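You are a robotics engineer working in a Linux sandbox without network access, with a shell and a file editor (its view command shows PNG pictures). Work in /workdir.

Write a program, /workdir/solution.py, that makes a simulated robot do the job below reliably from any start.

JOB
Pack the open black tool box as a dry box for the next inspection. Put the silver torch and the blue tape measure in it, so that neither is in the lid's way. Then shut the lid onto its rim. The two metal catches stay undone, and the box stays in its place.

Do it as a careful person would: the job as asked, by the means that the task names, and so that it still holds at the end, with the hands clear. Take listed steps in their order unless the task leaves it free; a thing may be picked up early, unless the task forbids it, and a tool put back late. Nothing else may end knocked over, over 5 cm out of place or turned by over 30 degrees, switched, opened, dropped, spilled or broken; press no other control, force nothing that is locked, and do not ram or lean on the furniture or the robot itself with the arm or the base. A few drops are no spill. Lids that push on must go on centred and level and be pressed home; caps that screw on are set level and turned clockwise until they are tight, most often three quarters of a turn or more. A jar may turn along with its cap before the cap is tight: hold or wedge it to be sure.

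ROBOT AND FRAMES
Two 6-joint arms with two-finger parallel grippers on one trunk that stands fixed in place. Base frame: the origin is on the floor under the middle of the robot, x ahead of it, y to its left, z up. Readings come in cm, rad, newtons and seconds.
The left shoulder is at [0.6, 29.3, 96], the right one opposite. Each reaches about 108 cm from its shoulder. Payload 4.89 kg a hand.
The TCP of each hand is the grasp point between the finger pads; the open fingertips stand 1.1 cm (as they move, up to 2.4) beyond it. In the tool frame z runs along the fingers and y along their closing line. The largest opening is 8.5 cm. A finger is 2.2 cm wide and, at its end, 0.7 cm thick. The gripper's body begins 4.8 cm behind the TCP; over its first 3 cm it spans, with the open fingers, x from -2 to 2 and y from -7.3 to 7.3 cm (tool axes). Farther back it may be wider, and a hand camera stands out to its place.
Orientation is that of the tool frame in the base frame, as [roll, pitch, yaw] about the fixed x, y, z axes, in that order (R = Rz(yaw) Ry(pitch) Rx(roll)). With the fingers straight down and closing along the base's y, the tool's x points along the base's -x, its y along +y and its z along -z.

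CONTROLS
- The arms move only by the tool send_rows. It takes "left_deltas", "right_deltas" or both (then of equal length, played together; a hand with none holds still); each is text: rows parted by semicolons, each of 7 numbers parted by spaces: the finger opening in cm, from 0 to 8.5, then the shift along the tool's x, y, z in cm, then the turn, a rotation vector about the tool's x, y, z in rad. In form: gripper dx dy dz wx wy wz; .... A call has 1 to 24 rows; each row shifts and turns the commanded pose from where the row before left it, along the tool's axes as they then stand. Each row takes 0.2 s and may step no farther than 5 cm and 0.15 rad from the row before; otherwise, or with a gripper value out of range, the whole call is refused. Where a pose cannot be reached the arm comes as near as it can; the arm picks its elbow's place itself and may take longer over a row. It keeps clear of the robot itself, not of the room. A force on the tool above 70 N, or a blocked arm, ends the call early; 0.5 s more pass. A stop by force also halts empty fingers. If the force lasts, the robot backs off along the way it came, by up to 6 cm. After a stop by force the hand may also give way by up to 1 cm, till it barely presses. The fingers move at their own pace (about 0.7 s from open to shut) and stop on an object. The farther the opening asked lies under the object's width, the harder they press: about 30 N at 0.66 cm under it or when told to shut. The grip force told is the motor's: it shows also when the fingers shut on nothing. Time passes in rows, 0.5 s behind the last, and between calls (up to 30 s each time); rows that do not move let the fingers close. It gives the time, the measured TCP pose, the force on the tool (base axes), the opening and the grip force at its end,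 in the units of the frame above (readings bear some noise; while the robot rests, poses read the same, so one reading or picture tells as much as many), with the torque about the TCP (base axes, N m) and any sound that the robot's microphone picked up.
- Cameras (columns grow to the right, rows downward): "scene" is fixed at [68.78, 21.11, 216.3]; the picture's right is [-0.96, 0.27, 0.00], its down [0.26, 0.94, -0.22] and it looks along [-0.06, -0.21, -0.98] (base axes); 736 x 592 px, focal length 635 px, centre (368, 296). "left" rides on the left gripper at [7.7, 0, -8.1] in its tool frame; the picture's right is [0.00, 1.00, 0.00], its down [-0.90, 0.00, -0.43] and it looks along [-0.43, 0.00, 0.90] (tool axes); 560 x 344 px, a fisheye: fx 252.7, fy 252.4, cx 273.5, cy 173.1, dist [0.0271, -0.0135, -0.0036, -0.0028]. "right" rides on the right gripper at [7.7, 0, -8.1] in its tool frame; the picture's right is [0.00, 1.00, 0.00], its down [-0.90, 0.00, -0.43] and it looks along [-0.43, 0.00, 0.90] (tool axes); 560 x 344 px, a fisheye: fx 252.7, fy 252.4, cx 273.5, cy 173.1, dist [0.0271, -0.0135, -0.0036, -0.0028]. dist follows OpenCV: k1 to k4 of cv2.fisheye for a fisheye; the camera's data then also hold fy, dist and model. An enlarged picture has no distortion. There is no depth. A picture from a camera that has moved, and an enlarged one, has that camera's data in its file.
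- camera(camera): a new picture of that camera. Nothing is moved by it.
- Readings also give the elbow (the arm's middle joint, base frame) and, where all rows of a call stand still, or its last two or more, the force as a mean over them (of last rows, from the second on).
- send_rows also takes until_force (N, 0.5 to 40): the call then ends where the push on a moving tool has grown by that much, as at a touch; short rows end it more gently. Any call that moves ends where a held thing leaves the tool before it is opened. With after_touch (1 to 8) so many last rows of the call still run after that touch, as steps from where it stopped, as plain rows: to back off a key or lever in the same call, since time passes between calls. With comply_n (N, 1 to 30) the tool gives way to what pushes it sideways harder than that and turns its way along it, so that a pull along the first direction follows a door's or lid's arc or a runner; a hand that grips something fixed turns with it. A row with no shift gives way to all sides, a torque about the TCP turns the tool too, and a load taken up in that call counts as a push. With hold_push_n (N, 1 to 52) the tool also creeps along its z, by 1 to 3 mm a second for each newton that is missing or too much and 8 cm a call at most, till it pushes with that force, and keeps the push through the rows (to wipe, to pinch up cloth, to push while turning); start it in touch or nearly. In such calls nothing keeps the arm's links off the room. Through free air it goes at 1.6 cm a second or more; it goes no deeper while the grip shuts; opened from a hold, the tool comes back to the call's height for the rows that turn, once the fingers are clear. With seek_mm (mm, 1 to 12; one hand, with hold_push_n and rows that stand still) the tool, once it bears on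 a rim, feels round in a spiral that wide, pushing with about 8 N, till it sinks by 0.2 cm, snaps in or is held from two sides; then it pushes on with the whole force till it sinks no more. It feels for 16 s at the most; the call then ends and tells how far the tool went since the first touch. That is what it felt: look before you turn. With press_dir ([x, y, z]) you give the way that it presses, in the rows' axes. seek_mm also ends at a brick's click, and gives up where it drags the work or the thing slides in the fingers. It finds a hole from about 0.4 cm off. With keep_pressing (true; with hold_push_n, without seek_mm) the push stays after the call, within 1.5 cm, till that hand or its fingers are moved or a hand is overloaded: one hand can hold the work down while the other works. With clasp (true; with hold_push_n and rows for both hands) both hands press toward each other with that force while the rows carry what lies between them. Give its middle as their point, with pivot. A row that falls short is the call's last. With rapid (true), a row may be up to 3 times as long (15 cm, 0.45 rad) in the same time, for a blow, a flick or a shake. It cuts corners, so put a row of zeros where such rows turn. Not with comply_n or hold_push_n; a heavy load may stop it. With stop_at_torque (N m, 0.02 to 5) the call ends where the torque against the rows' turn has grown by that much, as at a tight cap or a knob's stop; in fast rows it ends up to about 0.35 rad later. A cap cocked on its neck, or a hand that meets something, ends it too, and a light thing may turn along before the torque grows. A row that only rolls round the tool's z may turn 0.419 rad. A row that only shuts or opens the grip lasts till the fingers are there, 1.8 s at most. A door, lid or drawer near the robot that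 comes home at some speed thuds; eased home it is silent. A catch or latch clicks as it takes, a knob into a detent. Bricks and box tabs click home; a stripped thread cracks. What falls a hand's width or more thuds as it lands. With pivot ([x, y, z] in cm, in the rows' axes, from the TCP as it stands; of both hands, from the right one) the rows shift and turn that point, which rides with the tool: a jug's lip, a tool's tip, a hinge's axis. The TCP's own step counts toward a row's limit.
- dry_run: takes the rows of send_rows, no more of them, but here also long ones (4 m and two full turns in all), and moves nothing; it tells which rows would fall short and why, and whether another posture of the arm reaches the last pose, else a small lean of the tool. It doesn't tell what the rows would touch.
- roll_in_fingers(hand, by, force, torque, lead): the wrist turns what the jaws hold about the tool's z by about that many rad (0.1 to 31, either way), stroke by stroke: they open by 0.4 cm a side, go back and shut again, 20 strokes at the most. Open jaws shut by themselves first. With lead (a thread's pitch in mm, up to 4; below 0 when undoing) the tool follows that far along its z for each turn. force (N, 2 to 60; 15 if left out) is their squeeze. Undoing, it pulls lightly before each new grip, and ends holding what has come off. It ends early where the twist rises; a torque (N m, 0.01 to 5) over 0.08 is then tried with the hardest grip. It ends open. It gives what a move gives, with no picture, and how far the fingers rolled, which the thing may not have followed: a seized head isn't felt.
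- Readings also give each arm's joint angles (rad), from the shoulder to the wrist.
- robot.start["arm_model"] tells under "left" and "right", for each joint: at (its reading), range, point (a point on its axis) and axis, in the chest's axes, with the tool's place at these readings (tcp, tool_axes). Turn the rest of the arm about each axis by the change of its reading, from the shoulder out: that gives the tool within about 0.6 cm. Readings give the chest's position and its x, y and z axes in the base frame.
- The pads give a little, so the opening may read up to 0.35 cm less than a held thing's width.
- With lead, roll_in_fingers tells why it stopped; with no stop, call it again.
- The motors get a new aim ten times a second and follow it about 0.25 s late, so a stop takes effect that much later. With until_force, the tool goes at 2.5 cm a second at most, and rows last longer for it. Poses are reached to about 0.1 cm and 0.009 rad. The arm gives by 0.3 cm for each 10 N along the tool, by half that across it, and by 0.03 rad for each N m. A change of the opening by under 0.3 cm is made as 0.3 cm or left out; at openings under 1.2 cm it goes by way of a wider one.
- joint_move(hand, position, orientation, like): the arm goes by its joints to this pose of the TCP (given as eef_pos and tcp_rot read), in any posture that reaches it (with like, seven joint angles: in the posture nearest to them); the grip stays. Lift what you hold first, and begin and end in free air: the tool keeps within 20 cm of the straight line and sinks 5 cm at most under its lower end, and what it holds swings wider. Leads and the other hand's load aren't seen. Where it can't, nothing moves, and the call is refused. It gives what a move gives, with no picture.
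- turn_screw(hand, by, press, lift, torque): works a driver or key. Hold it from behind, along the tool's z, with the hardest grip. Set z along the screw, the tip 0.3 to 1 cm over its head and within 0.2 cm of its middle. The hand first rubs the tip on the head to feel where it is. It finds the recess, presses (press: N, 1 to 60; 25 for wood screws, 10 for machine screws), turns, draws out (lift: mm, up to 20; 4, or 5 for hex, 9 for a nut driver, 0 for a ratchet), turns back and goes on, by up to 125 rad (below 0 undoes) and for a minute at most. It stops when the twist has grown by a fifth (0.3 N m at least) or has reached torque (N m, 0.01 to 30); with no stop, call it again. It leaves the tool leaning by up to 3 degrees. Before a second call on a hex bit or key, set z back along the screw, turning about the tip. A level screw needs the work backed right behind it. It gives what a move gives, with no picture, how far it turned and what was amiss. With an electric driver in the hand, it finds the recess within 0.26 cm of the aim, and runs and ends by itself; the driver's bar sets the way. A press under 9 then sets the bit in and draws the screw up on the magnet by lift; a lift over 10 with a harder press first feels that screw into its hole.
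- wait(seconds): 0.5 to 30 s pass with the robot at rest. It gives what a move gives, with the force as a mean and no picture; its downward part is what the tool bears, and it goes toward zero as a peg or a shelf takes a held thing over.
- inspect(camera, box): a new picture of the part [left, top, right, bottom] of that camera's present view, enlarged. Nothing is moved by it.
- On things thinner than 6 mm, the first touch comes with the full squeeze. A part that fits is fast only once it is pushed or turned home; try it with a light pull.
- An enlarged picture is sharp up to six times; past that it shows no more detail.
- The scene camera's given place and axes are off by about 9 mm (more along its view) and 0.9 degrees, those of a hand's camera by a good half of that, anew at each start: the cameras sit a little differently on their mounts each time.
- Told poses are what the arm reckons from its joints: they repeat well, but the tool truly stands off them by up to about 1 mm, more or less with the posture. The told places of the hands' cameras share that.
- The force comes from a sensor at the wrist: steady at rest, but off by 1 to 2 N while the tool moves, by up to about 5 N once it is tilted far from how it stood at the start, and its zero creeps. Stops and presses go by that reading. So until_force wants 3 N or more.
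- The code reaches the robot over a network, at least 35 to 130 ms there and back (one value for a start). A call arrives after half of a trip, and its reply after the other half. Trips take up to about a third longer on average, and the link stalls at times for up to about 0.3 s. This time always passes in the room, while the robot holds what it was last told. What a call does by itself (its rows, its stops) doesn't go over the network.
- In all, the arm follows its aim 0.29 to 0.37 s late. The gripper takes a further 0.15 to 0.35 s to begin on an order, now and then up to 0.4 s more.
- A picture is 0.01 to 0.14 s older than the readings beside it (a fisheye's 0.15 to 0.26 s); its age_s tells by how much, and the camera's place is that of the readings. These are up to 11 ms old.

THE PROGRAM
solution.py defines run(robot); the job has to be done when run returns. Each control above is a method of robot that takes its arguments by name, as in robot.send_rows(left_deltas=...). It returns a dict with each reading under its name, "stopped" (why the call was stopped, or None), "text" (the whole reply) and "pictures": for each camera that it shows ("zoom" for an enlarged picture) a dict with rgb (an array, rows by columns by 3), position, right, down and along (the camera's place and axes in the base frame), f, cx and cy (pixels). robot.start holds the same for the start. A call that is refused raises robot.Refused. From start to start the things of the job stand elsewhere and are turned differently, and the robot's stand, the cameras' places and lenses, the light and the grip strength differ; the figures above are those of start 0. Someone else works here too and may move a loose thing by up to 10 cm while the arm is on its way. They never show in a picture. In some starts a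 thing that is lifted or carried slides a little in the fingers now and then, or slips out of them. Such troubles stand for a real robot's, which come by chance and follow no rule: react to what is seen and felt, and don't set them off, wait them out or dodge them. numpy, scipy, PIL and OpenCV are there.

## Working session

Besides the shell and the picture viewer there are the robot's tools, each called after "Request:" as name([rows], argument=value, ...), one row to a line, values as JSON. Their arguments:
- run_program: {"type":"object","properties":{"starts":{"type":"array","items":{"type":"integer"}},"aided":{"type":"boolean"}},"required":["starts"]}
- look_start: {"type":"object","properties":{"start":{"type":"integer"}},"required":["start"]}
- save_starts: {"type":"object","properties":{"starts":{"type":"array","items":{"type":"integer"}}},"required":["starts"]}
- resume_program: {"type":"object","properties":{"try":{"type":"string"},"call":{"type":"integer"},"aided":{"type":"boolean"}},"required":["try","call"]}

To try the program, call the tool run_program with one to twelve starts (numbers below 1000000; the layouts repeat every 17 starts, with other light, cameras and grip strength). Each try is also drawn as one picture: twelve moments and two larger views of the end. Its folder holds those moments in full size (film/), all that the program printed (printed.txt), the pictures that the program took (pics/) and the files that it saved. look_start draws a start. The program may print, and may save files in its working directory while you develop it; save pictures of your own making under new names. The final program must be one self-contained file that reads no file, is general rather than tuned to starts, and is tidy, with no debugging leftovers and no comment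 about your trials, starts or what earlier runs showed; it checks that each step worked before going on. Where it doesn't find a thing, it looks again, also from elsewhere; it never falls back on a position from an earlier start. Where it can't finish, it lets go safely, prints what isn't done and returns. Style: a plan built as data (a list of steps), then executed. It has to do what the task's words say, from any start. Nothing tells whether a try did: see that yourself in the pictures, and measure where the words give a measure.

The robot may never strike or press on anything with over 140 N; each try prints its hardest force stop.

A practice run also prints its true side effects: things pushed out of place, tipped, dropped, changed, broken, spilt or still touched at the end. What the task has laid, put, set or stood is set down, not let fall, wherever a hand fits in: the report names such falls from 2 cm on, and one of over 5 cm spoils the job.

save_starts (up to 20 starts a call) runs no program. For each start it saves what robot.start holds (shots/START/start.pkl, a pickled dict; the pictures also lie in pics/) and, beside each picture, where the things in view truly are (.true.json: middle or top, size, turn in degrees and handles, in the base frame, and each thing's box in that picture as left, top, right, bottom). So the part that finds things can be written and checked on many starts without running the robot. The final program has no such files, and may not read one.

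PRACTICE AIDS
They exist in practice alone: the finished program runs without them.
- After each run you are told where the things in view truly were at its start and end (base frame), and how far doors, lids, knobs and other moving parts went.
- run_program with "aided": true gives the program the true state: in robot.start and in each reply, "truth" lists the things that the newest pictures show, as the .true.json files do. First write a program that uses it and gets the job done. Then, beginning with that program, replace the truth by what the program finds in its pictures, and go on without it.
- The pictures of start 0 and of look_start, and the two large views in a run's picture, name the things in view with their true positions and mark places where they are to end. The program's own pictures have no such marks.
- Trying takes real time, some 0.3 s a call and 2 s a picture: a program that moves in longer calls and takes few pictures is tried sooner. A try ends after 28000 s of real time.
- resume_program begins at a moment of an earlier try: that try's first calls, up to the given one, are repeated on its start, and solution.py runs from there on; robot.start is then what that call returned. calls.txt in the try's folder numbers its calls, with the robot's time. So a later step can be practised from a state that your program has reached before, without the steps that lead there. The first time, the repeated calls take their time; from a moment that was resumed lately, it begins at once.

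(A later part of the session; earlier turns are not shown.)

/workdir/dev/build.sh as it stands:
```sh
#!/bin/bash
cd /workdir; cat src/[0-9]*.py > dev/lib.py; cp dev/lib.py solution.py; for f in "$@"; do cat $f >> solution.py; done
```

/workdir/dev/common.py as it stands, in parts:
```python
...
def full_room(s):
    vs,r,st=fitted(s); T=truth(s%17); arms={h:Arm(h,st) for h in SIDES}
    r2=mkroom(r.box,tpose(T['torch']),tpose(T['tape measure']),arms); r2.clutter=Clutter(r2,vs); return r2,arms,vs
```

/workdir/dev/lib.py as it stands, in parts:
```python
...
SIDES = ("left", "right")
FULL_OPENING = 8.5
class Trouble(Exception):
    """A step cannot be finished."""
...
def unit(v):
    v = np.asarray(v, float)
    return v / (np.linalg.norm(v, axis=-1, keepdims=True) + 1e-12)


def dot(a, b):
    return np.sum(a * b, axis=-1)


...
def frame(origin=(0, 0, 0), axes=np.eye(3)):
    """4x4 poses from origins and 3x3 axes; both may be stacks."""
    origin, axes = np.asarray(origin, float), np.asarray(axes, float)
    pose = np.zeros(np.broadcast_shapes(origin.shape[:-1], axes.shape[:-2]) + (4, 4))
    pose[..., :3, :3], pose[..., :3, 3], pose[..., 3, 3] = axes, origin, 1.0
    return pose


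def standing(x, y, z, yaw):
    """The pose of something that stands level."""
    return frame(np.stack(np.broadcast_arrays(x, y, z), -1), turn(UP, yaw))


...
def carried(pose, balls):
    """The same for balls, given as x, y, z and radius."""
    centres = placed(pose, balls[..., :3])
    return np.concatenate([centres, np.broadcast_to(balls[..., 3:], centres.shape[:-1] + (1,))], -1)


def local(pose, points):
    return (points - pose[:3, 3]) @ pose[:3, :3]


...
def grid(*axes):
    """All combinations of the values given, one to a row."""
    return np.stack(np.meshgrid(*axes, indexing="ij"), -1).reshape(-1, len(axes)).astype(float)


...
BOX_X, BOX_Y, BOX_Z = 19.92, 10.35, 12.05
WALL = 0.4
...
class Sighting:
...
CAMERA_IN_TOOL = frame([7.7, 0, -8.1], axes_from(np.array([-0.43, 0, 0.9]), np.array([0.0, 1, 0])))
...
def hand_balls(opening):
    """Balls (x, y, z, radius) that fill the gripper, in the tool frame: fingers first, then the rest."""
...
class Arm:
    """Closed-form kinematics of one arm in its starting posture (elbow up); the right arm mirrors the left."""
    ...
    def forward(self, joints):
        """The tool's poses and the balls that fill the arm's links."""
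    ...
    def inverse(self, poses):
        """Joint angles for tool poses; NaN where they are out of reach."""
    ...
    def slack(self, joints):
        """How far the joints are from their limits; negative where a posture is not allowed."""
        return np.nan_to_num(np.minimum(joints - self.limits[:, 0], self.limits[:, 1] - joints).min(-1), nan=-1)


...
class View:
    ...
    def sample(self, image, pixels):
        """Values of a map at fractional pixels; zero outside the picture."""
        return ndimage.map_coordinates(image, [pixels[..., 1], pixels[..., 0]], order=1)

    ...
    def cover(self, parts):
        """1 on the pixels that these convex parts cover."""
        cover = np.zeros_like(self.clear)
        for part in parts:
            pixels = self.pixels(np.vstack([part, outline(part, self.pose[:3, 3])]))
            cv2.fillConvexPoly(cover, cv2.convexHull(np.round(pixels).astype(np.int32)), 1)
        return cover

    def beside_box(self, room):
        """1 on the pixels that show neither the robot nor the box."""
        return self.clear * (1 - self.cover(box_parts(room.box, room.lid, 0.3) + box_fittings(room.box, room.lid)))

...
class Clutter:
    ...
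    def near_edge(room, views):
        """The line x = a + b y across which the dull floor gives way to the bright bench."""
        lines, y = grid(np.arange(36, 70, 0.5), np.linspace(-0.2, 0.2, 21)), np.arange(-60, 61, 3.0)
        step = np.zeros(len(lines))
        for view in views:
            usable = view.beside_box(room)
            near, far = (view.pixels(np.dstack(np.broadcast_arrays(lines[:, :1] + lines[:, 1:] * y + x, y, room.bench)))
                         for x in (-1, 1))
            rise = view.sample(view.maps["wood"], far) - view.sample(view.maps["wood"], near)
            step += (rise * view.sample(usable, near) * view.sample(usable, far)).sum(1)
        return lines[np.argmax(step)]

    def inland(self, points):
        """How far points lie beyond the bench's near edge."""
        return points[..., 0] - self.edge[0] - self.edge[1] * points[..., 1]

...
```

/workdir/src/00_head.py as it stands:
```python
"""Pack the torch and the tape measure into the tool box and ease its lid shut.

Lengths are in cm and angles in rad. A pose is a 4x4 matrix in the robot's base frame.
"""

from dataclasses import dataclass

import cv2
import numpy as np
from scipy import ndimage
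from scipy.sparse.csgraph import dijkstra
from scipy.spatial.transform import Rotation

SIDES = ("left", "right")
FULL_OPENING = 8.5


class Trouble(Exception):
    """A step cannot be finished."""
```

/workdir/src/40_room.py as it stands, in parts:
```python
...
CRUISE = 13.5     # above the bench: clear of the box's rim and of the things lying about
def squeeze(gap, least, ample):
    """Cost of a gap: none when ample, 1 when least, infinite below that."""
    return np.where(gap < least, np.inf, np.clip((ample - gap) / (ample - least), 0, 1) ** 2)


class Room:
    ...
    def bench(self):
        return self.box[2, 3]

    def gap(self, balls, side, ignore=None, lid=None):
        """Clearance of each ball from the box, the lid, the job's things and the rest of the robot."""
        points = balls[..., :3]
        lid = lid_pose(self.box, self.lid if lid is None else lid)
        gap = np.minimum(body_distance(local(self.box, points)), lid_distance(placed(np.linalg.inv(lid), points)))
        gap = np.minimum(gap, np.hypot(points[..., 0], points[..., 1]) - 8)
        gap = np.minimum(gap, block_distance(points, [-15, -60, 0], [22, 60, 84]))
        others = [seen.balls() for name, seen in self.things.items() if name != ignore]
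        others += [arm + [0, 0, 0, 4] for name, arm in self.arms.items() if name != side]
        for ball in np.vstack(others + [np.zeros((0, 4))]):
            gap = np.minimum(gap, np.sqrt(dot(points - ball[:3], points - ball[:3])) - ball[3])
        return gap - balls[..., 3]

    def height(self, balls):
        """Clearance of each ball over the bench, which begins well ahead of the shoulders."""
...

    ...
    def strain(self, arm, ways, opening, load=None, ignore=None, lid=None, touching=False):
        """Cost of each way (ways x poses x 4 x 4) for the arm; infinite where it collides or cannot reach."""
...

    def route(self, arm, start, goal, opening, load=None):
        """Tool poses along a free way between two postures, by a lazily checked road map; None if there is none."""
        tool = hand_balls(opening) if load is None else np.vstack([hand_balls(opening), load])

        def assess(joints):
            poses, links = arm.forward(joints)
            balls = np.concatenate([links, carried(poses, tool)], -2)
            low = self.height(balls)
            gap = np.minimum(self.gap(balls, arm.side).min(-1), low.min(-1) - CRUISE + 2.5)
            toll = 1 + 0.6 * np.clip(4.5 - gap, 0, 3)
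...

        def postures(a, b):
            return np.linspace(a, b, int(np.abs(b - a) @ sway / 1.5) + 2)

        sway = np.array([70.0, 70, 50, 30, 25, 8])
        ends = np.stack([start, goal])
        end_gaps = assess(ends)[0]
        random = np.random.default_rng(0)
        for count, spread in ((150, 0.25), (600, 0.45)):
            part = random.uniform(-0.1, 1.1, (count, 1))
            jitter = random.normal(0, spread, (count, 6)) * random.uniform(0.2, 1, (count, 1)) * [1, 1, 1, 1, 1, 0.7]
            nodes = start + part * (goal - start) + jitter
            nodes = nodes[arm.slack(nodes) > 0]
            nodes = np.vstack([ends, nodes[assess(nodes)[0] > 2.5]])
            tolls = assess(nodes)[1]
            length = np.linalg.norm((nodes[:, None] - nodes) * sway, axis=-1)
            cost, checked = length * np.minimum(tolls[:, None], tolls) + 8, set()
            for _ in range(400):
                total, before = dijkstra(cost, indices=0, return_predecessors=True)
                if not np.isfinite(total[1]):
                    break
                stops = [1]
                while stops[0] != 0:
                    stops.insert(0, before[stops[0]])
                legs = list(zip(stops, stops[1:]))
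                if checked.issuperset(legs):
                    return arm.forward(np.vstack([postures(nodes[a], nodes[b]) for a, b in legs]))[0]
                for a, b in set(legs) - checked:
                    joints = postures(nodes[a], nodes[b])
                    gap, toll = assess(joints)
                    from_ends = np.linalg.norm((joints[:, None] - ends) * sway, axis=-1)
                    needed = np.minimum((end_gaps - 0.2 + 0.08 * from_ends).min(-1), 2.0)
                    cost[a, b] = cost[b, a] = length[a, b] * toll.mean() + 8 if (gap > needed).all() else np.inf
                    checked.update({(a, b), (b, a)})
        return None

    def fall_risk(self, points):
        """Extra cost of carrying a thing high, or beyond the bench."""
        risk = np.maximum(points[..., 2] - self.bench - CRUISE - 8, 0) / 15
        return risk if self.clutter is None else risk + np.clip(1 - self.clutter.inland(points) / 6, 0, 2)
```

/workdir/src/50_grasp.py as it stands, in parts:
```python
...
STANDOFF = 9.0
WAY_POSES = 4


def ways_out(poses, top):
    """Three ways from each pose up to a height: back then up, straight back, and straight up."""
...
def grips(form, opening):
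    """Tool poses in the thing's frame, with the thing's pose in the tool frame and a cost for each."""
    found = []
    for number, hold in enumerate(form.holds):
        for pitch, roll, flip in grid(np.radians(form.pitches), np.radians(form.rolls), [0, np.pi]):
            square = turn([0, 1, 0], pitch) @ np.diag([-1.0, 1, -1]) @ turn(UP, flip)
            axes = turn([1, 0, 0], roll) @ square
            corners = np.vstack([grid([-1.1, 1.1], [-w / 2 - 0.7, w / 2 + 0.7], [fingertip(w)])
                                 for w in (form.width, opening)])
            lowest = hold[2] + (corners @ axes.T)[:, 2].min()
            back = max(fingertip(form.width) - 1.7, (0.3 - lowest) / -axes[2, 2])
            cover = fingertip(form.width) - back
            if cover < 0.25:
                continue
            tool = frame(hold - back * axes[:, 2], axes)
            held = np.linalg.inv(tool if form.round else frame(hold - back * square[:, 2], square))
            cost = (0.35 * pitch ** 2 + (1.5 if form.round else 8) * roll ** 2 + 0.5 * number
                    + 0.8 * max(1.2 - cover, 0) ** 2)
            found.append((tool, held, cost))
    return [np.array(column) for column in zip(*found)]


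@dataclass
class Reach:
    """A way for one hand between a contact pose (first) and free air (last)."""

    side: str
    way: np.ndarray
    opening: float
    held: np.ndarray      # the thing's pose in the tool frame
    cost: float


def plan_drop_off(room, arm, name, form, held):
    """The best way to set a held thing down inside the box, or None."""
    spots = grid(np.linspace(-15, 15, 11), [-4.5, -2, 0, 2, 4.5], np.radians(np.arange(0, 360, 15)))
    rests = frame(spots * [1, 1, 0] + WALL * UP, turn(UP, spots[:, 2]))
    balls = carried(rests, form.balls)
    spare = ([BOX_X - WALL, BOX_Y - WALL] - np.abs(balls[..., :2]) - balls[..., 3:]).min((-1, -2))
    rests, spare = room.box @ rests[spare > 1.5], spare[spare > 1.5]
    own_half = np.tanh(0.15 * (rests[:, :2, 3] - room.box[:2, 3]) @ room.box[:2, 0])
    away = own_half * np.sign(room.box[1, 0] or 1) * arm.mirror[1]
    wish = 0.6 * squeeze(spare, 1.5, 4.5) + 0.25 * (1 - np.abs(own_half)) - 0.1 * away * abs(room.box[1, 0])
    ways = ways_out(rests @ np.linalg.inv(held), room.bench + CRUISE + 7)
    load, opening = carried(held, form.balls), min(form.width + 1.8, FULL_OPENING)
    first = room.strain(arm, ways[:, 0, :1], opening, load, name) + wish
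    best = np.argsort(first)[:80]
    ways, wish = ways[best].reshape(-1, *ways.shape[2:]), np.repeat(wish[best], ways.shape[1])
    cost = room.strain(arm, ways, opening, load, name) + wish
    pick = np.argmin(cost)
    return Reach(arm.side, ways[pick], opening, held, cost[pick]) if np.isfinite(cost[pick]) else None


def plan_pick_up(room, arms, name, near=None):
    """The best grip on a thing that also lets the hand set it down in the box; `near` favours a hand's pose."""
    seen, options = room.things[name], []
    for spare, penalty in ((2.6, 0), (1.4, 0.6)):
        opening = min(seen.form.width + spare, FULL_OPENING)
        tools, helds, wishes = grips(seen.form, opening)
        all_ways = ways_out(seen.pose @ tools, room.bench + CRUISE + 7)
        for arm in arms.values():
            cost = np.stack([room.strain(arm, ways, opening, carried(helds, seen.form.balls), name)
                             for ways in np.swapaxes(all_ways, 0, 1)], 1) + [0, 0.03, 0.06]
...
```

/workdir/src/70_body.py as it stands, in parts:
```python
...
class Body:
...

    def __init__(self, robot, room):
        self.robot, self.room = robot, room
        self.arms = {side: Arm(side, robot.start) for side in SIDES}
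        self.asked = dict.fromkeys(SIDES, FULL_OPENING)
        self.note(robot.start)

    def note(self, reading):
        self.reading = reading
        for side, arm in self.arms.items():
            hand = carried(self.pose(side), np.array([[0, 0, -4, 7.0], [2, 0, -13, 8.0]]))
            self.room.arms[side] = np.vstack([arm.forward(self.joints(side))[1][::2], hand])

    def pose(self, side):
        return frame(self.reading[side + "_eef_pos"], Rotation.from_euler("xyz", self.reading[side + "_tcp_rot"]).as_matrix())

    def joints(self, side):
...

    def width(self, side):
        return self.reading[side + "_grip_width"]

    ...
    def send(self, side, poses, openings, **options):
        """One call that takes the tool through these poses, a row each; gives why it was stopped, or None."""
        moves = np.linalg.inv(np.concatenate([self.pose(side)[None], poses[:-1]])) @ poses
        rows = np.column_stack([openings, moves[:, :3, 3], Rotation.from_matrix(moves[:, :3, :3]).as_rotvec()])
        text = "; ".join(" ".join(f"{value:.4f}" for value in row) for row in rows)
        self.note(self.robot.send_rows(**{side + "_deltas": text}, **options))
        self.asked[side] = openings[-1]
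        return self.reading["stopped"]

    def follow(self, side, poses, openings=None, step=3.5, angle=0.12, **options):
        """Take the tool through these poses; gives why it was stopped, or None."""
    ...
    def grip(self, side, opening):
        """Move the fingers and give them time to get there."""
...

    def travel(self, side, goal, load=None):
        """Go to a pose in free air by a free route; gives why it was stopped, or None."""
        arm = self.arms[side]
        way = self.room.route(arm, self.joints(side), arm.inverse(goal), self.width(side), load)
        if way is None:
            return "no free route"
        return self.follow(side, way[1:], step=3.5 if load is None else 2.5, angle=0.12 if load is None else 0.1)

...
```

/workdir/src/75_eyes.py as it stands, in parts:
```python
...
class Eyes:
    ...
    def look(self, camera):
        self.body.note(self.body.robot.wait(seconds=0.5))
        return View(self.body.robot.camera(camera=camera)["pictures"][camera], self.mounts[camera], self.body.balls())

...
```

View /workdir/view/a.png

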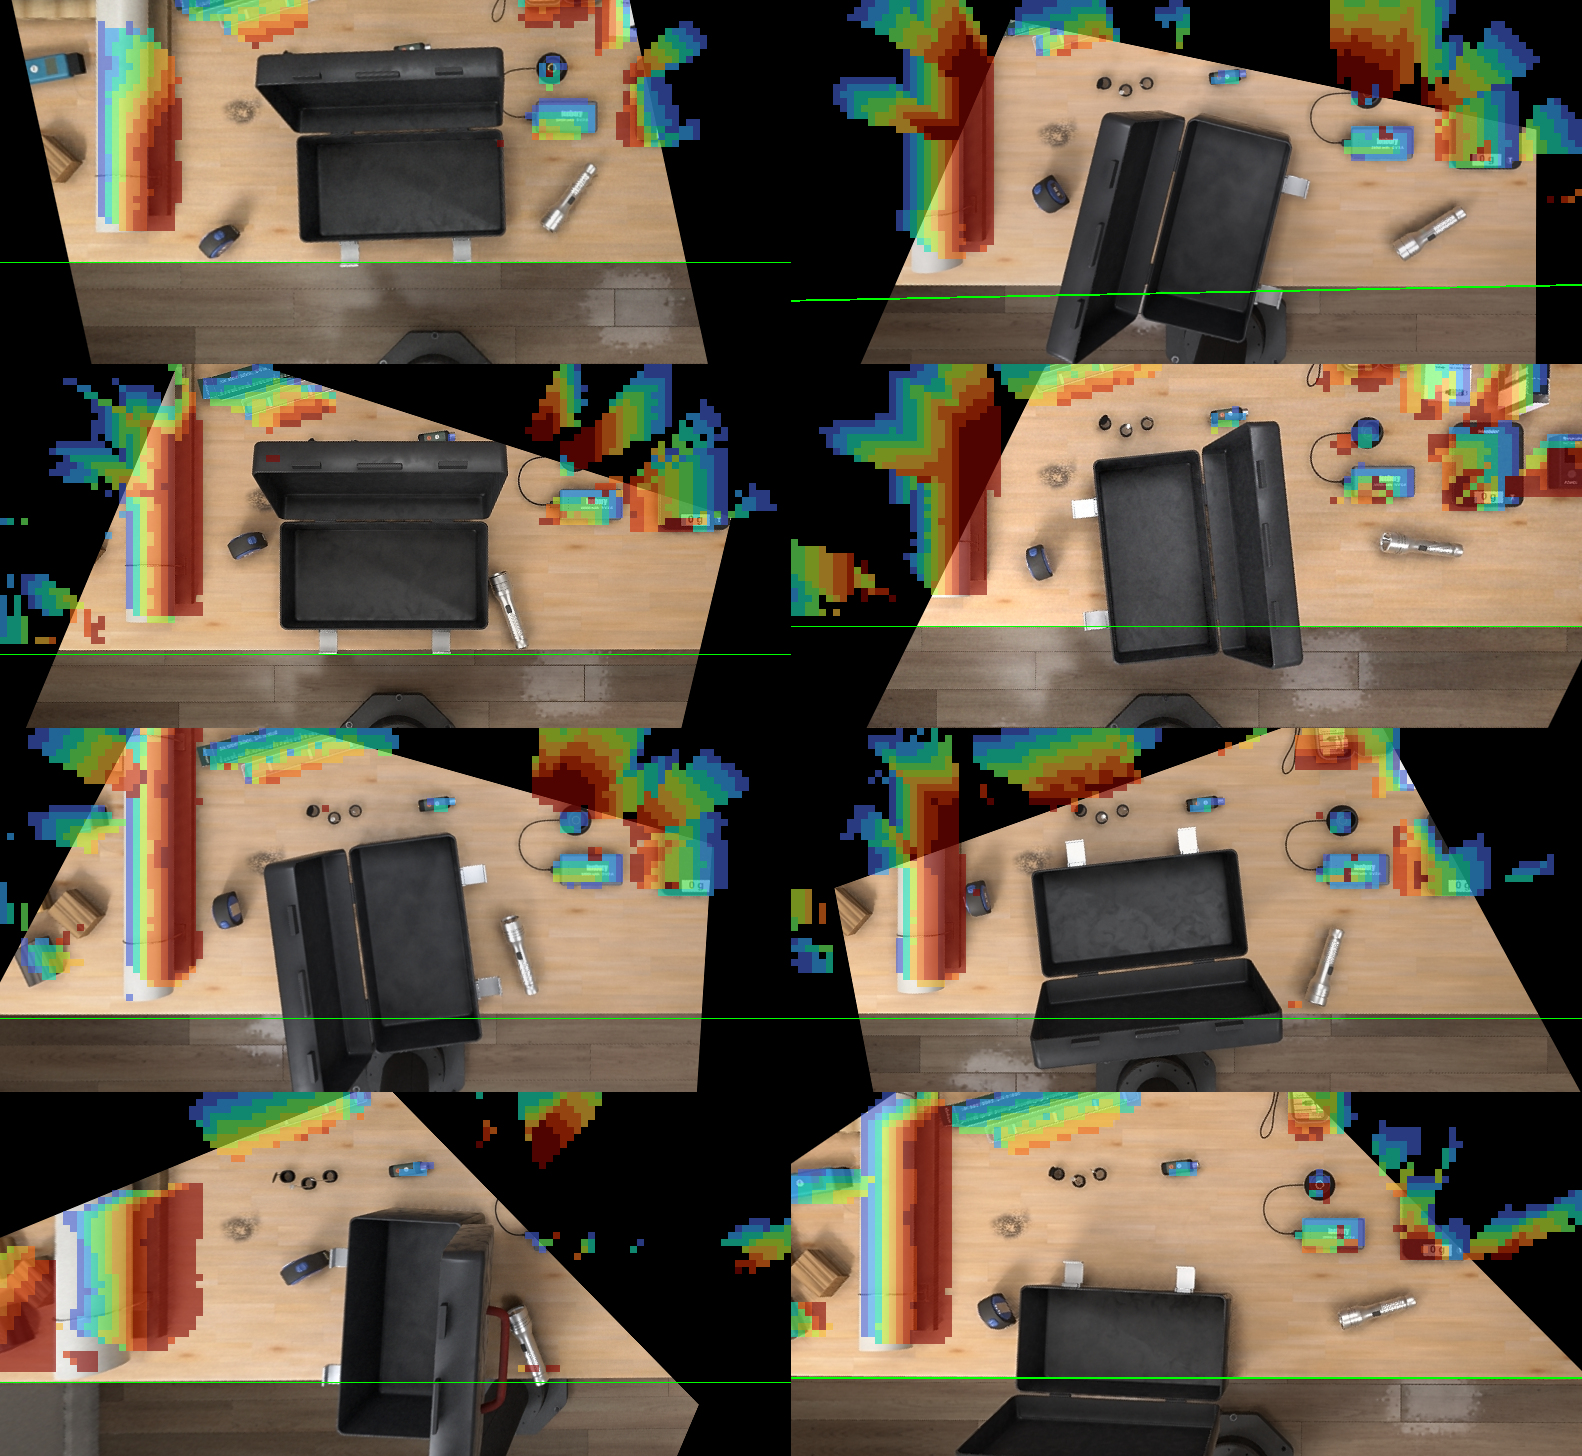

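```bash
cd /workdir; cat > src/68_clutter.py <<'EOF'
class Clutter:
    """The bench's near edge, its bare parts, and the space over it that no view could see past."""

    CELL = 1.5

    def __init__(self, room, views):
        self.corner = np.array([36, -84, room.bench + 1.2])
        self.points = self.corner + self.CELL * np.moveaxis(np.indices((52, 113, 9)), 0, -1)
        self.passed, self.blocked = np.zeros((2,) + self.points.shape[:-1])
        self.edge = self.near_edge(room, views)
        self.add(room, views)

    @staticmethod
    def near_edge(room, views):
        """The line x = a + b y across which the dull floor gives way to the bright bench."""
        lines, y = grid(np.arange(36, 70, 0.5), np.linspace(-0.2, 0.2, 21)), np.arange(-60, 61, 3.0)
        step = np.zeros(len(lines))
        for view in views:
            usable = view.beside_box(room)
            near, far = (view.pixels(np.dstack(np.broadcast_arrays(lines[:, :1] + lines[:, 1:] * y + x, y, room.bench)))
                         for x in (-1, 1))
            rise = view.sample(view.maps["wood"], far) - view.sample(view.maps["wood"], near)
            step += (rise * view.sample(usable, near) * view.sample(usable, far)).sum(1)
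        return lines[np.argmax(step)]

    def inland(self, points):
        """How far points lie beyond the bench's near edge."""
        return points[..., 0] - self.edge[0] - self.edge[1] * points[..., 1]

    def add(self, room, views):
        """Count for each cell the views that see wood behind it and those that do not."""
        spikes = 1.7 * np.vstack([np.eye(3), -np.eye(3)])
        things = [np.vstack([ball[:3] + ball[3] * spikes for ball in seen.balls()]) for seen in room.things.values()]
        for view in views:
            pixels = view.pixels(self.points)
            known = view.sample(view.beside_box(room) * (1 - view.cover(things)), pixels)
            grey = view.sample(view.maps["grey"], pixels)
            self.passed += known * (grey < 0.2)
            self.blocked += known * grey * (unit(view.pose[:3, 3] - self.points)[..., 2] > 0.45)
        heaps = ndimage.label((self.passed < 0.2 * self.blocked) & (self.blocked > 2.3) & (self.inland(self.points) > 2))[0]
        empty = ~np.isin(heaps, heaps[..., :4][heaps[..., :4] > 0])
        empty[-1] = False
        bare = (self.passed > 0.9 + 0.7 * self.blocked) & (self.inland(self.points) > 1.5)
        self.to_heap = self.CELL * (ndimage.distance_transform_edt(empty) - 0.5)
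        self.to_cover = self.CELL * (ndimage.distance_transform_edt(bare[..., :1]) - 0.5)

    def read(self, field, points):
        """A field's values at the cells nearest to these points, and how far the points lie outside the cells."""
        cells = (points - self.corner) / self.CELL
        nearest = np.clip(cells, 0, np.subtract(field.shape, 1))
        return (ndimage.map_coordinates(field, np.moveaxis(nearest, -1, 0), order=1),
                self.CELL * np.linalg.norm(cells - nearest, axis=-1))

    def distance(self, points):
        within, outside = self.read(self.to_heap, points)
        return np.hypot(np.maximum(within, 0), outside)

    def bare_round(self, points):
        """How far the bench has been seen bare round the places under these points."""
        return self.read(self.to_cover, points)[0]


EOF
python - <<'EOF'
p='/workdir/src/40_room.py'; s=open(p).read()
s=s.replace('''    def route(self, arm, start, goal, opening, load=None):
        """Tool poses along a free way between two postures, by a lazily checked road map; None if there is none."""''','''    def route(self, arm, start, goal, opening, load, trail):
        """Postures along a free way between two, by a lazily checked road map; None if there is none.

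        The trail of postures that the arm has come through is part of the map, so that it finds its way back.
        """''')
s=s.replace("for count, spread in ((150, 0.25), (600, 0.45)):","for count, spread, berth in ((150, 0.25, 2.0), (500, 0.45, 2.0), (150, 0.3, 1.0), (700, 0.6, 1.0)):")
s=s.replace("""            nodes = nodes[arm.slack(nodes) > 0]
            nodes = np.vstack([ends, nodes[assess(nodes)[0] > 2.5]])""","""            nodes = np.vstack([nodes[arm.slack(nodes) > 0], *trail[-40:]])
            nodes = np.vstack([ends, nodes[assess(nodes)[0] > berth + 0.3]])""")
s=s.replace("return arm.forward(np.vstack([postures(nodes[a], nodes[b]) for a, b in legs]))[0]","return np.vstack([postures(nodes[a], nodes[b]) for a, b in legs])")
s=s.replace(".min(-1), 2.0)",".min(-1), berth)").replace("for _ in range(400):","for _ in range(250):")
open(p,'w').write(s)

p='/workdir/src/70_body.py'; s=open(p).read()
a=s.index("    def __init__(self, robot, room):"); b=s.index("    def pose(self, side):")
s=s[:a]+'''    def __init__(self, robot, room):
        self.robot, self.room, self.reading = robot, room, robot.start
        self.arms = {side: Arm(side, robot.start) for side in SIDES}
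        self.asked = dict.fromkeys(SIDES, FULL_OPENING)
        self.trails = {side: [] for side in SIDES}
        for side in SIDES:
            self.note_rest(side)

    def note_rest(self, side):
        """Tell the room where this arm waits while the other works."""
        hand = carried(self.pose(side), np.array([[0, 0, -4, 7.0], [2, 0, -13, 8.0]]))
        self.room.arms[side] = np.vstack([self.arms[side].forward(self.joints(side))[1][::2], hand])

'''+s[b:]
s=s.replace("""        self.note(self.robot.send_rows(**{side + "_deltas": text}, **options))""","""        self.reading = self.robot.send_rows(**{side + "_deltas": text}, **options)""")
a=s.index("    def travel(self")
s=s[:a]+'''    def settle(self):
        self.reading = self.robot.wait(seconds=0.5)

    def glide(self, side, goal, load=None):
        """Go to a pose in free air by a free route; gives why it was stopped, or None."""
        arm = self.arms[side]
        way = self.room.route(arm, self.joints(side), arm.inverse(goal), self.asked[side] or self.width(side), load, self.trails[side])
        if way is None:
            return "no free route"
        self.trails[side] += list(way[::10])
        return self.follow(side, arm.forward(way[1:])[0], step=3.5 if load is None else 2.5, angle=0.12 if load is None else 0.1)

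    def park(self, side):
        """Take a hand out of the way, beside its shoulder."""
        home = frame([28, 50, 130] * self.arms[side].mirror, np.diag([-1.0, 1, -1]))
        if np.linalg.norm(self.pose(side)[:3, 3] - home[:3, 3]) > 2:
            stopped = self.glide(side, home) and self.glide(side, home)
            if stopped:
                raise Trouble(f"the {side} arm did not get out of the way ({stopped})")
            self.note_rest(side)
            self.trails[side].clear()

    def travel(self, side, goal, load=None):
        """Glide to a pose once the other arm is out of the way."""
        self.park(SIDES[side == "left"])
        return self.glide(side, goal, load)


'''
open(p,'w').write(s)
p='/workdir/src/75_eyes.py'; s=open(p).read()
s=s.replace("self.body.note(self.body.robot.wait(seconds=0.5))","self.body.settle()")
open(p,'w').write(s)

p='/workdir/src/50_grasp.py'; s=open(p).read()
s=s.replace("""            if cover < 0.25:
                continue
            tool = frame(hold - back * axes[:, 2], axes)
""","""            sight = unit(axes @ (CAMERA_IN_TOOL[:3, 3] - [0, 0, STANDOFF]))
            if cover < 0.25 or sight[2] < 0.5:
                continue
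            tool = frame(hold - back * axes[:, 2], axes)
""")
a=s.index("@dataclass\nclass Reach")
s=s[:a]+'''@dataclass
class Reach:
    """A way for one hand between a contact pose (first) and free air (last)."""

    side: str
    way: np.ndarray
    opening: float
    held: np.ndarray      # the thing's pose in the tool frame
    cost: float

    @property
    def rest(self):
        """The thing's pose while the hand is at the contact pose."""
        return self.way[0] @ self.held


def rests_in_box(room, arm, form):
    """Poses of a thing on the box's floor, with a cost each: it had best keep off the walls and leave half the box free."""
    spots = grid(np.linspace(-15, 15, 11), [-4.5, -2, 0, 2, 4.5], np.radians(np.arange(0, 360, 15)))
    rests = standing(spots[:, 0], spots[:, 1], WALL, spots[:, 2])
    balls = carried(rests, form.balls)
    spare = ([BOX_X - WALL, BOX_Y - WALL] - np.abs(balls[..., :2]) - balls[..., 3:]).min((-1, -2))
    half = np.tanh(0.15 * spots[:, 0])
    cost = 0.6 * squeeze(spare, 1.5, 4.5) + 0.25 * (1 - np.abs(half)) - 0.1 * half * room.box[1, 0] * arm.mirror[1]
    return room.box @ rests[np.isfinite(cost)], cost[np.isfinite(cost)]


def rests_on_bench(room, arms, name, form):
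    """Poses of a thing on the bare bench, each with the cost of taking it on from there into the box."""
    spots = grid(np.arange(44, 86, 3.5), np.arange(-52, 53, 4.0), np.radians(np.arange(0, 360, 30)))
    rests = standing(spots[:, 0], spots[:, 1], room.bench, spots[:, 2])
    balls = carried(rests, form.balls)
    spare = np.minimum(room.gap(balls, None, name), room.clutter.bare_round(balls[..., :3]) - balls[..., 3]).min(-1)
    rests, spare = rests[spare > 1.5], spare[spare > 1.5]
    opening = min(form.width + 2.6, FULL_OPENING)
    onward = np.full(len(rests), np.inf)
    for tool, held, wish in sorted(zip(*grips(form, opening)), key=lambda grip: grip[2])[:6]:
        ways = ways_out(rests @ tool, room.bench + CRUISE + 7)[:, 0, ::4]
        for arm in arms.values():
            drop = plan_set_down(room, arm, name, form, held, *rests_in_box(room, arm, form))
            if drop is not None:
                onward = np.minimum(onward, wish + drop.cost + room.strain(arm, ways, opening, ignore=name))
    return rests, onward + 0.6 * squeeze(spare, 1.5, 6)


def plan_set_down(room, arm, name, form, held, rests, wish, joints=None):
    """The best way to set a held thing down at one of these rests, coming from a posture; None if there is none."""
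    ways = ways_out(rests @ np.linalg.inv(held), room.bench + CRUISE + 7)
    load, opening = carried(held, form.balls), min(form.width + 1.8, FULL_OPENING)
    if joints is not None:
        wish = wish + np.nan_to_num(np.abs(arm.inverse(ways[:, 0, 0]) - joints)) @ [0.4, 0.1, 0.1, 0.1, 0.1, 0.05]
    best = np.argsort(room.strain(arm, ways[:, 0, :1], opening, load, name) + wish)[:80]
    ways, wish = ways[best].reshape(-1, *ways.shape[2:]), np.repeat(wish[best], ways.shape[1])
    cost = room.strain(arm, ways, opening, load, name) + wish
    if not np.isfinite(cost).any():
        return None
    return Reach(arm.side, ways[cost.argmin()], opening, held, cost.min())


def pick_ups(room, arms, name):
    """All the ways to take hold of a thing, the best first."""
    seen, options = room.things[name], []
    for spare, penalty in ((2.6, 0), (1.4, 0.6)):
        opening = min(seen.form.width + spare, FULL_OPENING)
        tools, helds, wishes = grips(seen.form, opening)
        all_ways = ways_out(seen.pose @ tools, room.bench + CRUISE + 7)
        for arm in arms.values():
            cost = np.stack([room.strain(arm, ways, opening, carried(helds, seen.form.balls), name)
                             for ways in np.swapaxes(all_ways, 0, 1)], 1) + [0, 0.03, 0.06]
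            cost[np.abs((seen.pose @ tools)[:, 2, 1]) > 0.05, 2] = np.inf     # rolled jaws cannot come straight down
            total = cost.min(1) + wishes + penalty
            options += [Reach(arm.side, all_ways[i, cost[i].argmin()], opening, helds[i], total[i])
                        for i in np.flatnonzero(np.isfinite(total))]
    return sorted(options, key=lambda reach: reach.cost)


def plan_move(room, arms, name):
    """The best pick-up and set-down for a thing, or None.

    It goes into the box, unless the lid bars the arm that can take it: then it goes to where the other arm can.
    """
    form, options = room.things[name].form, pick_ups(room, arms, name)
    best, best_cost = None, np.inf
    for detour in (0, DETOUR):
        if not options or options[0].cost + detour > best_cost:
            break
        staged = rests_on_bench(room, arms, name, form) if detour else None
        for tried, pick in enumerate(options):
            if pick.cost + detour + 0.5 > best_cost or tried > (40 if best is None else 12):
                break
            arm = arms[pick.side]
            drop = plan_set_down(room, arm, name, form, pick.held, *(staged or rests_in_box(room, arm, form)), arm.inverse(pick.way[0]))
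            if drop is not None and pick.cost + drop.cost + detour < best_cost:
                best, best_cost = (pick, drop), pick.cost + drop.cost + detour
    return best


'''
s=s.replace("WAY_POSES = 4\n","WAY_POSES = 4\nDETOUR = 1.5     # cost of setting a thing down on the way to the box\n")
open(p,'w').write(s)
EOF
dev/build.sh; cd dev; cat > t2.py <<'EOF'
from common import *
def tilt(P): return np.degrees(np.arccos(-P[2,2]))
for s in range(17,34):
    r,arms,vs=full_room(s); line=f'{s}'
    for name in ('torch','tape measure'):
        for leg in range(3):
            t=time.time(); mv=plan_move(r,arms,name)
            if mv is None: line+=' NONE'; break
            p,d=mv; arm=arms[p.side]; t1=time.time(); seen=r.things.pop(name)
            w=r.route(arm,arm.inverse(p.way[-1]),arm.inverse(d.way[-1]),seen.form.width,carried(p.held,seen.form.balls),[])
            r.things[name]=Sighting(seen.form,d.rest); l=local(r.box,d.rest[:3,3]); inb=abs(l[0])<20 and abs(l[1])<10
            P=arm.forward(w)[0] if w is not None else None
            line+=' | %s %s c%.1f+%.1f tilt%.0f %s z%.0f x%.0f %.1fs'%(name[:4],p.side[0],p.cost,d.cost,tilt(p.way[0]),'box' if inb else str(d.rest[:2,3].round()),P[:,2,3].max()-93 if w is not None else -1,r.clutter.inland(P[:,:3,3]).min() if w is not None else -99,t1-t)
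            if inb: break
    print(line,flush=True)
EOF
python t2.py
```

```text
17 | torc r c0.0+0.3 tilt0 box z21 x16 0.7s | tape l c0.0+0.3 tilt0 box z22 x4 0.7s
18 | torc r c0.0+0.4 tilt0 box z21 x13 0.8s | tape l c0.0+0.7 tilt15 [ 62. -28.] z-1 x-99 20.6s | tape r c0.0+0.3 tilt0 box z23 x11 0.9s
19 | torc r c0.0+0.5 tilt0 box z22 x10 0.8s | tape l c0.0+0.2 tilt15 box z22 x10 0.9s
20 | torc r c0.2+0.4 tilt18 box z22 x6 1.1s | tape l c0.0+0.2 tilt15 box z21 x15 0.7s
21 NONE | tape l c0.0+0.3 tilt0 box z20 x5 0.7s
22 | torc r c0.5+0.4 tilt20 box z21 x13 0.9s | tape l c0.3+0.9 tilt31 [ 62. -40.] z-1 x-99 19.3s | tape r c0.0+0.3 tilt0 box z21 x10 0.9s
23 | torc r c0.0+0.3 tiltnan box z21 x18 0.7s | tape l c1.0+0.4 tilt31 box z22 x11 0.4s
24 | torc r c0.1+2.5 tilt30 box z22 x9 6.2s | tape l c1.3+1.2 tilt30 box z22 x19 3.0s
25 | torc r c0.0+0.5 tilt0 box z22 x9 0.7s | tape l c0.0+0.4 tilt0 box z30 x4 0.9s
26 | torc r c0.6+0.8 tilt31 [65. 28.] z-1 x-99 7.6s | torc l c0.0+0.4 tilt0 box z21 x9 1.1s | tape l c0.0+0.3 tilt15 box z21 x22 0.8s
27 | torc r c0.0+0.5 tilt10 box z21 x8 2.9s | tape l c0.0+0.2 tilt15 box z21 x10 1.1s
28 | torc r c0.0+0.3 tilt0 box z22 x4 1.0s | tape l c0.1+0.4 tilt15 box z21 x19 1.0s
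29 | torc r c0.0+0.4 tilt0 box z23 x13 0.8s | tape l c0.2+0.1 tilt17 box z21 x13 0.8s
30 | torc r c0.0+0.4 tilt0 box z21 x11 0.8s | tape l c0.0+0.2 tilt0 box z21 x15 0.9s
31 | torc r c0.0+0.4 tilt0 box z22 x15 0.7s | tape l c0.0+0.2 tilt15 box z21 x8 0.9s
32 | torc r c0.3+0.3 tilt18 box z21 x20 0.5s | tape l c0.0+0.3 tilt0 box z23 x8 0.8s
33 | torc r c0.1+0.4 tilt10 box z21 x13 0.8s | tape l c0.1+0.5 tilt30 [ 62. -28.] z-1 x-99 18.3s | tape r c0.0+0.3 tilt15 box z22 x11 1.2s/workdir/dev/t2.py:2: RuntimeWarning: invalid value encountered in arccos
  def tilt(P): return np.degrees(np.arccos(-P[2,2]))
```

```bash
cd /workdir; python - <<'EOF'
p='/workdir/src/40_room.py'; s=open(p).read()
s=s.replace("""        for ball in np.vstack(others + [np.zeros((0, 4))]):
            gap = np.minimum(gap, np.sqrt(dot(points - ball[:3], points - ball[:3])) - ball[3])
        return gap - balls[..., 3]
""","""        others = np.vstack(others)
        nearest = (cdist(points.reshape(-1, 3), others[:, :3]) - others[:, 3]).min(1)
        return np.minimum(gap, nearest.reshape(gap.shape)) - balls[..., 3]
""")
a=s.index("    def route(self"); b=s.index("    def fall_risk")
s=s[:a]+s[b:]
s+='''class RoadMap:
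    """Free routes of one arm between two postures; links between postures are checked only when they are wanted."""

    SWAY = np.array([70.0, 70, 50, 30, 25, 8])     # about how far each joint moves the arm, in cm a radian

    def __init__(self, room, arm, start, goal, opening, load=None):
        self.room, self.arm, self.load, self.ends = room, arm, load, np.stack([start, goal])
        self.tool = hand_balls(opening) if load is None else np.vstack([hand_balls(opening), load])
        self.end_gaps = self.assess(self.ends)[0]

    def assess(self, joints):
        """The least clearance at each posture, and the toll for passing through it."""
        poses, links = self.arm.forward(joints)
        balls = np.concatenate([links, carried(poses, self.tool)], -2)
        gap = np.minimum(self.room.gap(balls, self.arm.side), self.room.height(balls) - CRUISE + 2.5).min(-1)
        toll = 1 + 0.6 * np.clip(4.5 - gap, 0, 3)
        return gap, toll if self.load is None else toll + self.room.fall_risk(poses[..., :3, 3])

    def postures(self, a, b):
        return np.linspace(a, b, int(np.linalg.norm((b - a) * self.SWAY) / 1.2) + 2)

    def search(self, nodes, neighbours, berth):
        """The stops on the cheapest free way from the first node to the second, or None."""
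        length, tolls = cdist(nodes * self.SWAY, nodes * self.SWAY), self.assess(nodes)[1]
        near = length <= np.sort(length, 1)[:, min(neighbours, len(nodes) - 1), None]
        near[:2, :2] = True
        cost, checked = np.where(near | near.T, length * np.minimum(tolls[:, None], tolls) + 3, 0), set()
        links = csr_matrix(cost)
        for _ in range(400):
            total, before = dijkstra(links, indices=0, return_predecessors=True)
            if not np.isfinite(total[1]):
                break
            stops = [1]
            while stops[0] != 0:
                stops.insert(0, before[stops[0]])
            fresh = set(zip(stops, stops[1:])) - checked
            if not fresh:
                return nodes[stops]
            for a, b in fresh:
                joints = self.postures(nodes[a], nodes[b])
                gap, toll = self.assess(joints)
                needed = (self.end_gaps - 0.2 + 0.08 * cdist(joints * self.SWAY, self.ends * self.SWAY)).min(-1)
                free = (gap > np.minimum(needed, berth)).all()
                links[a, b] = links[b, a] = length[a, b] * toll.mean() + 3 if free else np.inf
                checked.update({(a, b), (b, a)})
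        return None

    def route(self, trail):
        """Postures along a free way, or None. The arm's trail is part of the map, so that it finds its way back."""
        (start, goal), random = self.ends, np.random.default_rng(0)
        for count, spread, berth in ((400, 0.3, 2.0), (1500, 0.5, 2.0), (2500, 0.6, 1.0)):
            jitter = random.normal(0, spread, (count, 6)) * random.uniform(0.1, 1, (count, 1)) * [1, 1, 1, 0.7, 0.7, 1]
            jitter[:, 3] += jitter[:, 1] + jitter[:, 2]
            nodes = start + random.uniform(-0.3, 1.3, (count, 1)).clip(0, 1) * (goal - start) + jitter
            nodes = np.vstack([nodes[self.arm.slack(nodes) > 0], *trail[-60:]])
            stops = self.search(np.vstack([self.ends, nodes[self.assess(nodes)[0] > berth + 0.3]]), 14, berth)
            if stops is not None:
                stops = self.search(np.vstack([self.ends, stops[1:-1], (stops[1:] + stops[:-1]) / 2]), 99, berth)
                return np.vstack([self.postures(a, b) for a, b in zip(stops, stops[1:])])
        return None


'''
open(p,'w').write(s)
p='/workdir/src/00_head.py'; s=open(p).read()
s=s.replace("from scipy.sparse.csgraph import dijkstra\n","from scipy.sparse import csr_matrix\nfrom scipy.sparse.csgraph import dijkstra\nfrom scipy.spatial.distance import cdist\n")
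open(p,'w').write(s)
p='/workdir/src/70_body.py'; s=open(p).read()
s=s.replace("""        way = self.room.route(arm, self.joints(side), arm.inverse(goal), self.asked[side] or self.width(side), load, self.trails[side])""",
"""        way = RoadMap(self.room, arm, self.joints(side), arm.inverse(goal), self.width(side), load).route(self.trails[side])""")
open(p,'w').write(s)
p='/workdir/dev/t2.py'; s=open(p).read()
s=s.replace("r.route(arm,arm.inverse(p.way[-1]),arm.inverse(d.way[-1]),seen.form.width,carried(p.held,seen.form.balls),[])","RoadMap(r,arm,arm.inverse(p.way[-1]),arm.inverse(d.way[-1]),seen.form.width,carried(p.held,seen.form.balls)).route([])")
s=s.replace("%.1fs'","%.1f+%.1fs'").replace(",t1-t)",",t1-t,time.time()-t1)").replace("np.arccos(-P[2,2])","np.arccos(min(1,-P[2,2]))").replace("for s in range(17,34):","for s in map(int,sys.argv[1:]) if sys.argv[1:] else range(17,34):")
open(p,'w').write(s)
EOF
tail -5 src/40_room.py >/dev/null; grep -n "def fall_risk" -A8 src/40_room.py; dev/build.sh; cd dev; python t2.py 17 18 21 22 24 25 26 33
```

```text
70:    def fall_risk(self, points):
71-        """Extra cost of carrying a thing high, or beyond the bench."""
72-        risk = np.maximum(points[..., 2] - self.bench - CRUISE - 8, 0) / 15
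73-        return risk if self.clutter is None else risk + np.clip(1 - self.clutter.inland(points) / 6, 0, 2)
74-
75-
76-class RoadMap:
77-    """Free routes of one arm between two postures; links between postures are checked only when they are wanted."""
78-
17 | torc r c0.0+0.3 tilt0 box z21 x16 0.6+0.1s | tape l c0.0+0.3 tilt0 box z22 x4 0.6+0.1s
18 | torc r c0.0+0.4 tilt0 box z21 x13 0.6+0.1s | tape l c0.0+0.7 tilt15 [ 62. -28.] z44 x8 14.5+0.5s | tape r c0.0+0.3 tilt0 box z23 x11 0.6+0.1s
21 NONE | tape l c0.0+0.3 tilt0 box z20 x5 0.5+0.0s
22 | torc r c0.5+0.4 tilt20 box z21 x13 0.6+0.0s | tape l c0.3+0.9 tilt31 [ 62. -40.] z45 x6 12.2+0.5s | tape r c0.0+0.3 tilt0 box z21 x10 0.6+0.1s
24 | torc r c0.1+2.5 tilt30 box z23 x9 4.2+0.1s | tape l c1.3+1.2 tilt30 box z22 x19 2.0+0.1s
25 | torc r c0.0+0.5 tilt0 box z22 x9 0.5+0.1s | tape l c0.0+0.4 tilt0 box z29 x2 0.6+0.2s
26 | torc r c0.6+0.8 tilt31 [65. 28.] z41 x-2 4.9+1.3s | torc l c0.0+0.4 tilt0 box z21 x9 0.7+0.1s | tape l c0.0+0.3 tilt15 box z21 x22 0.5+0.0s
33 | torc r c0.1+0.4 tilt10 box z21 x13 0.6+0.1s | tape l c0.1+0.5 tilt30 [ 62. -28.] z51 x7 11.1+0.8s | tape r c0.0+0.3 tilt15 box z22 x11 0.7+0.0s
```

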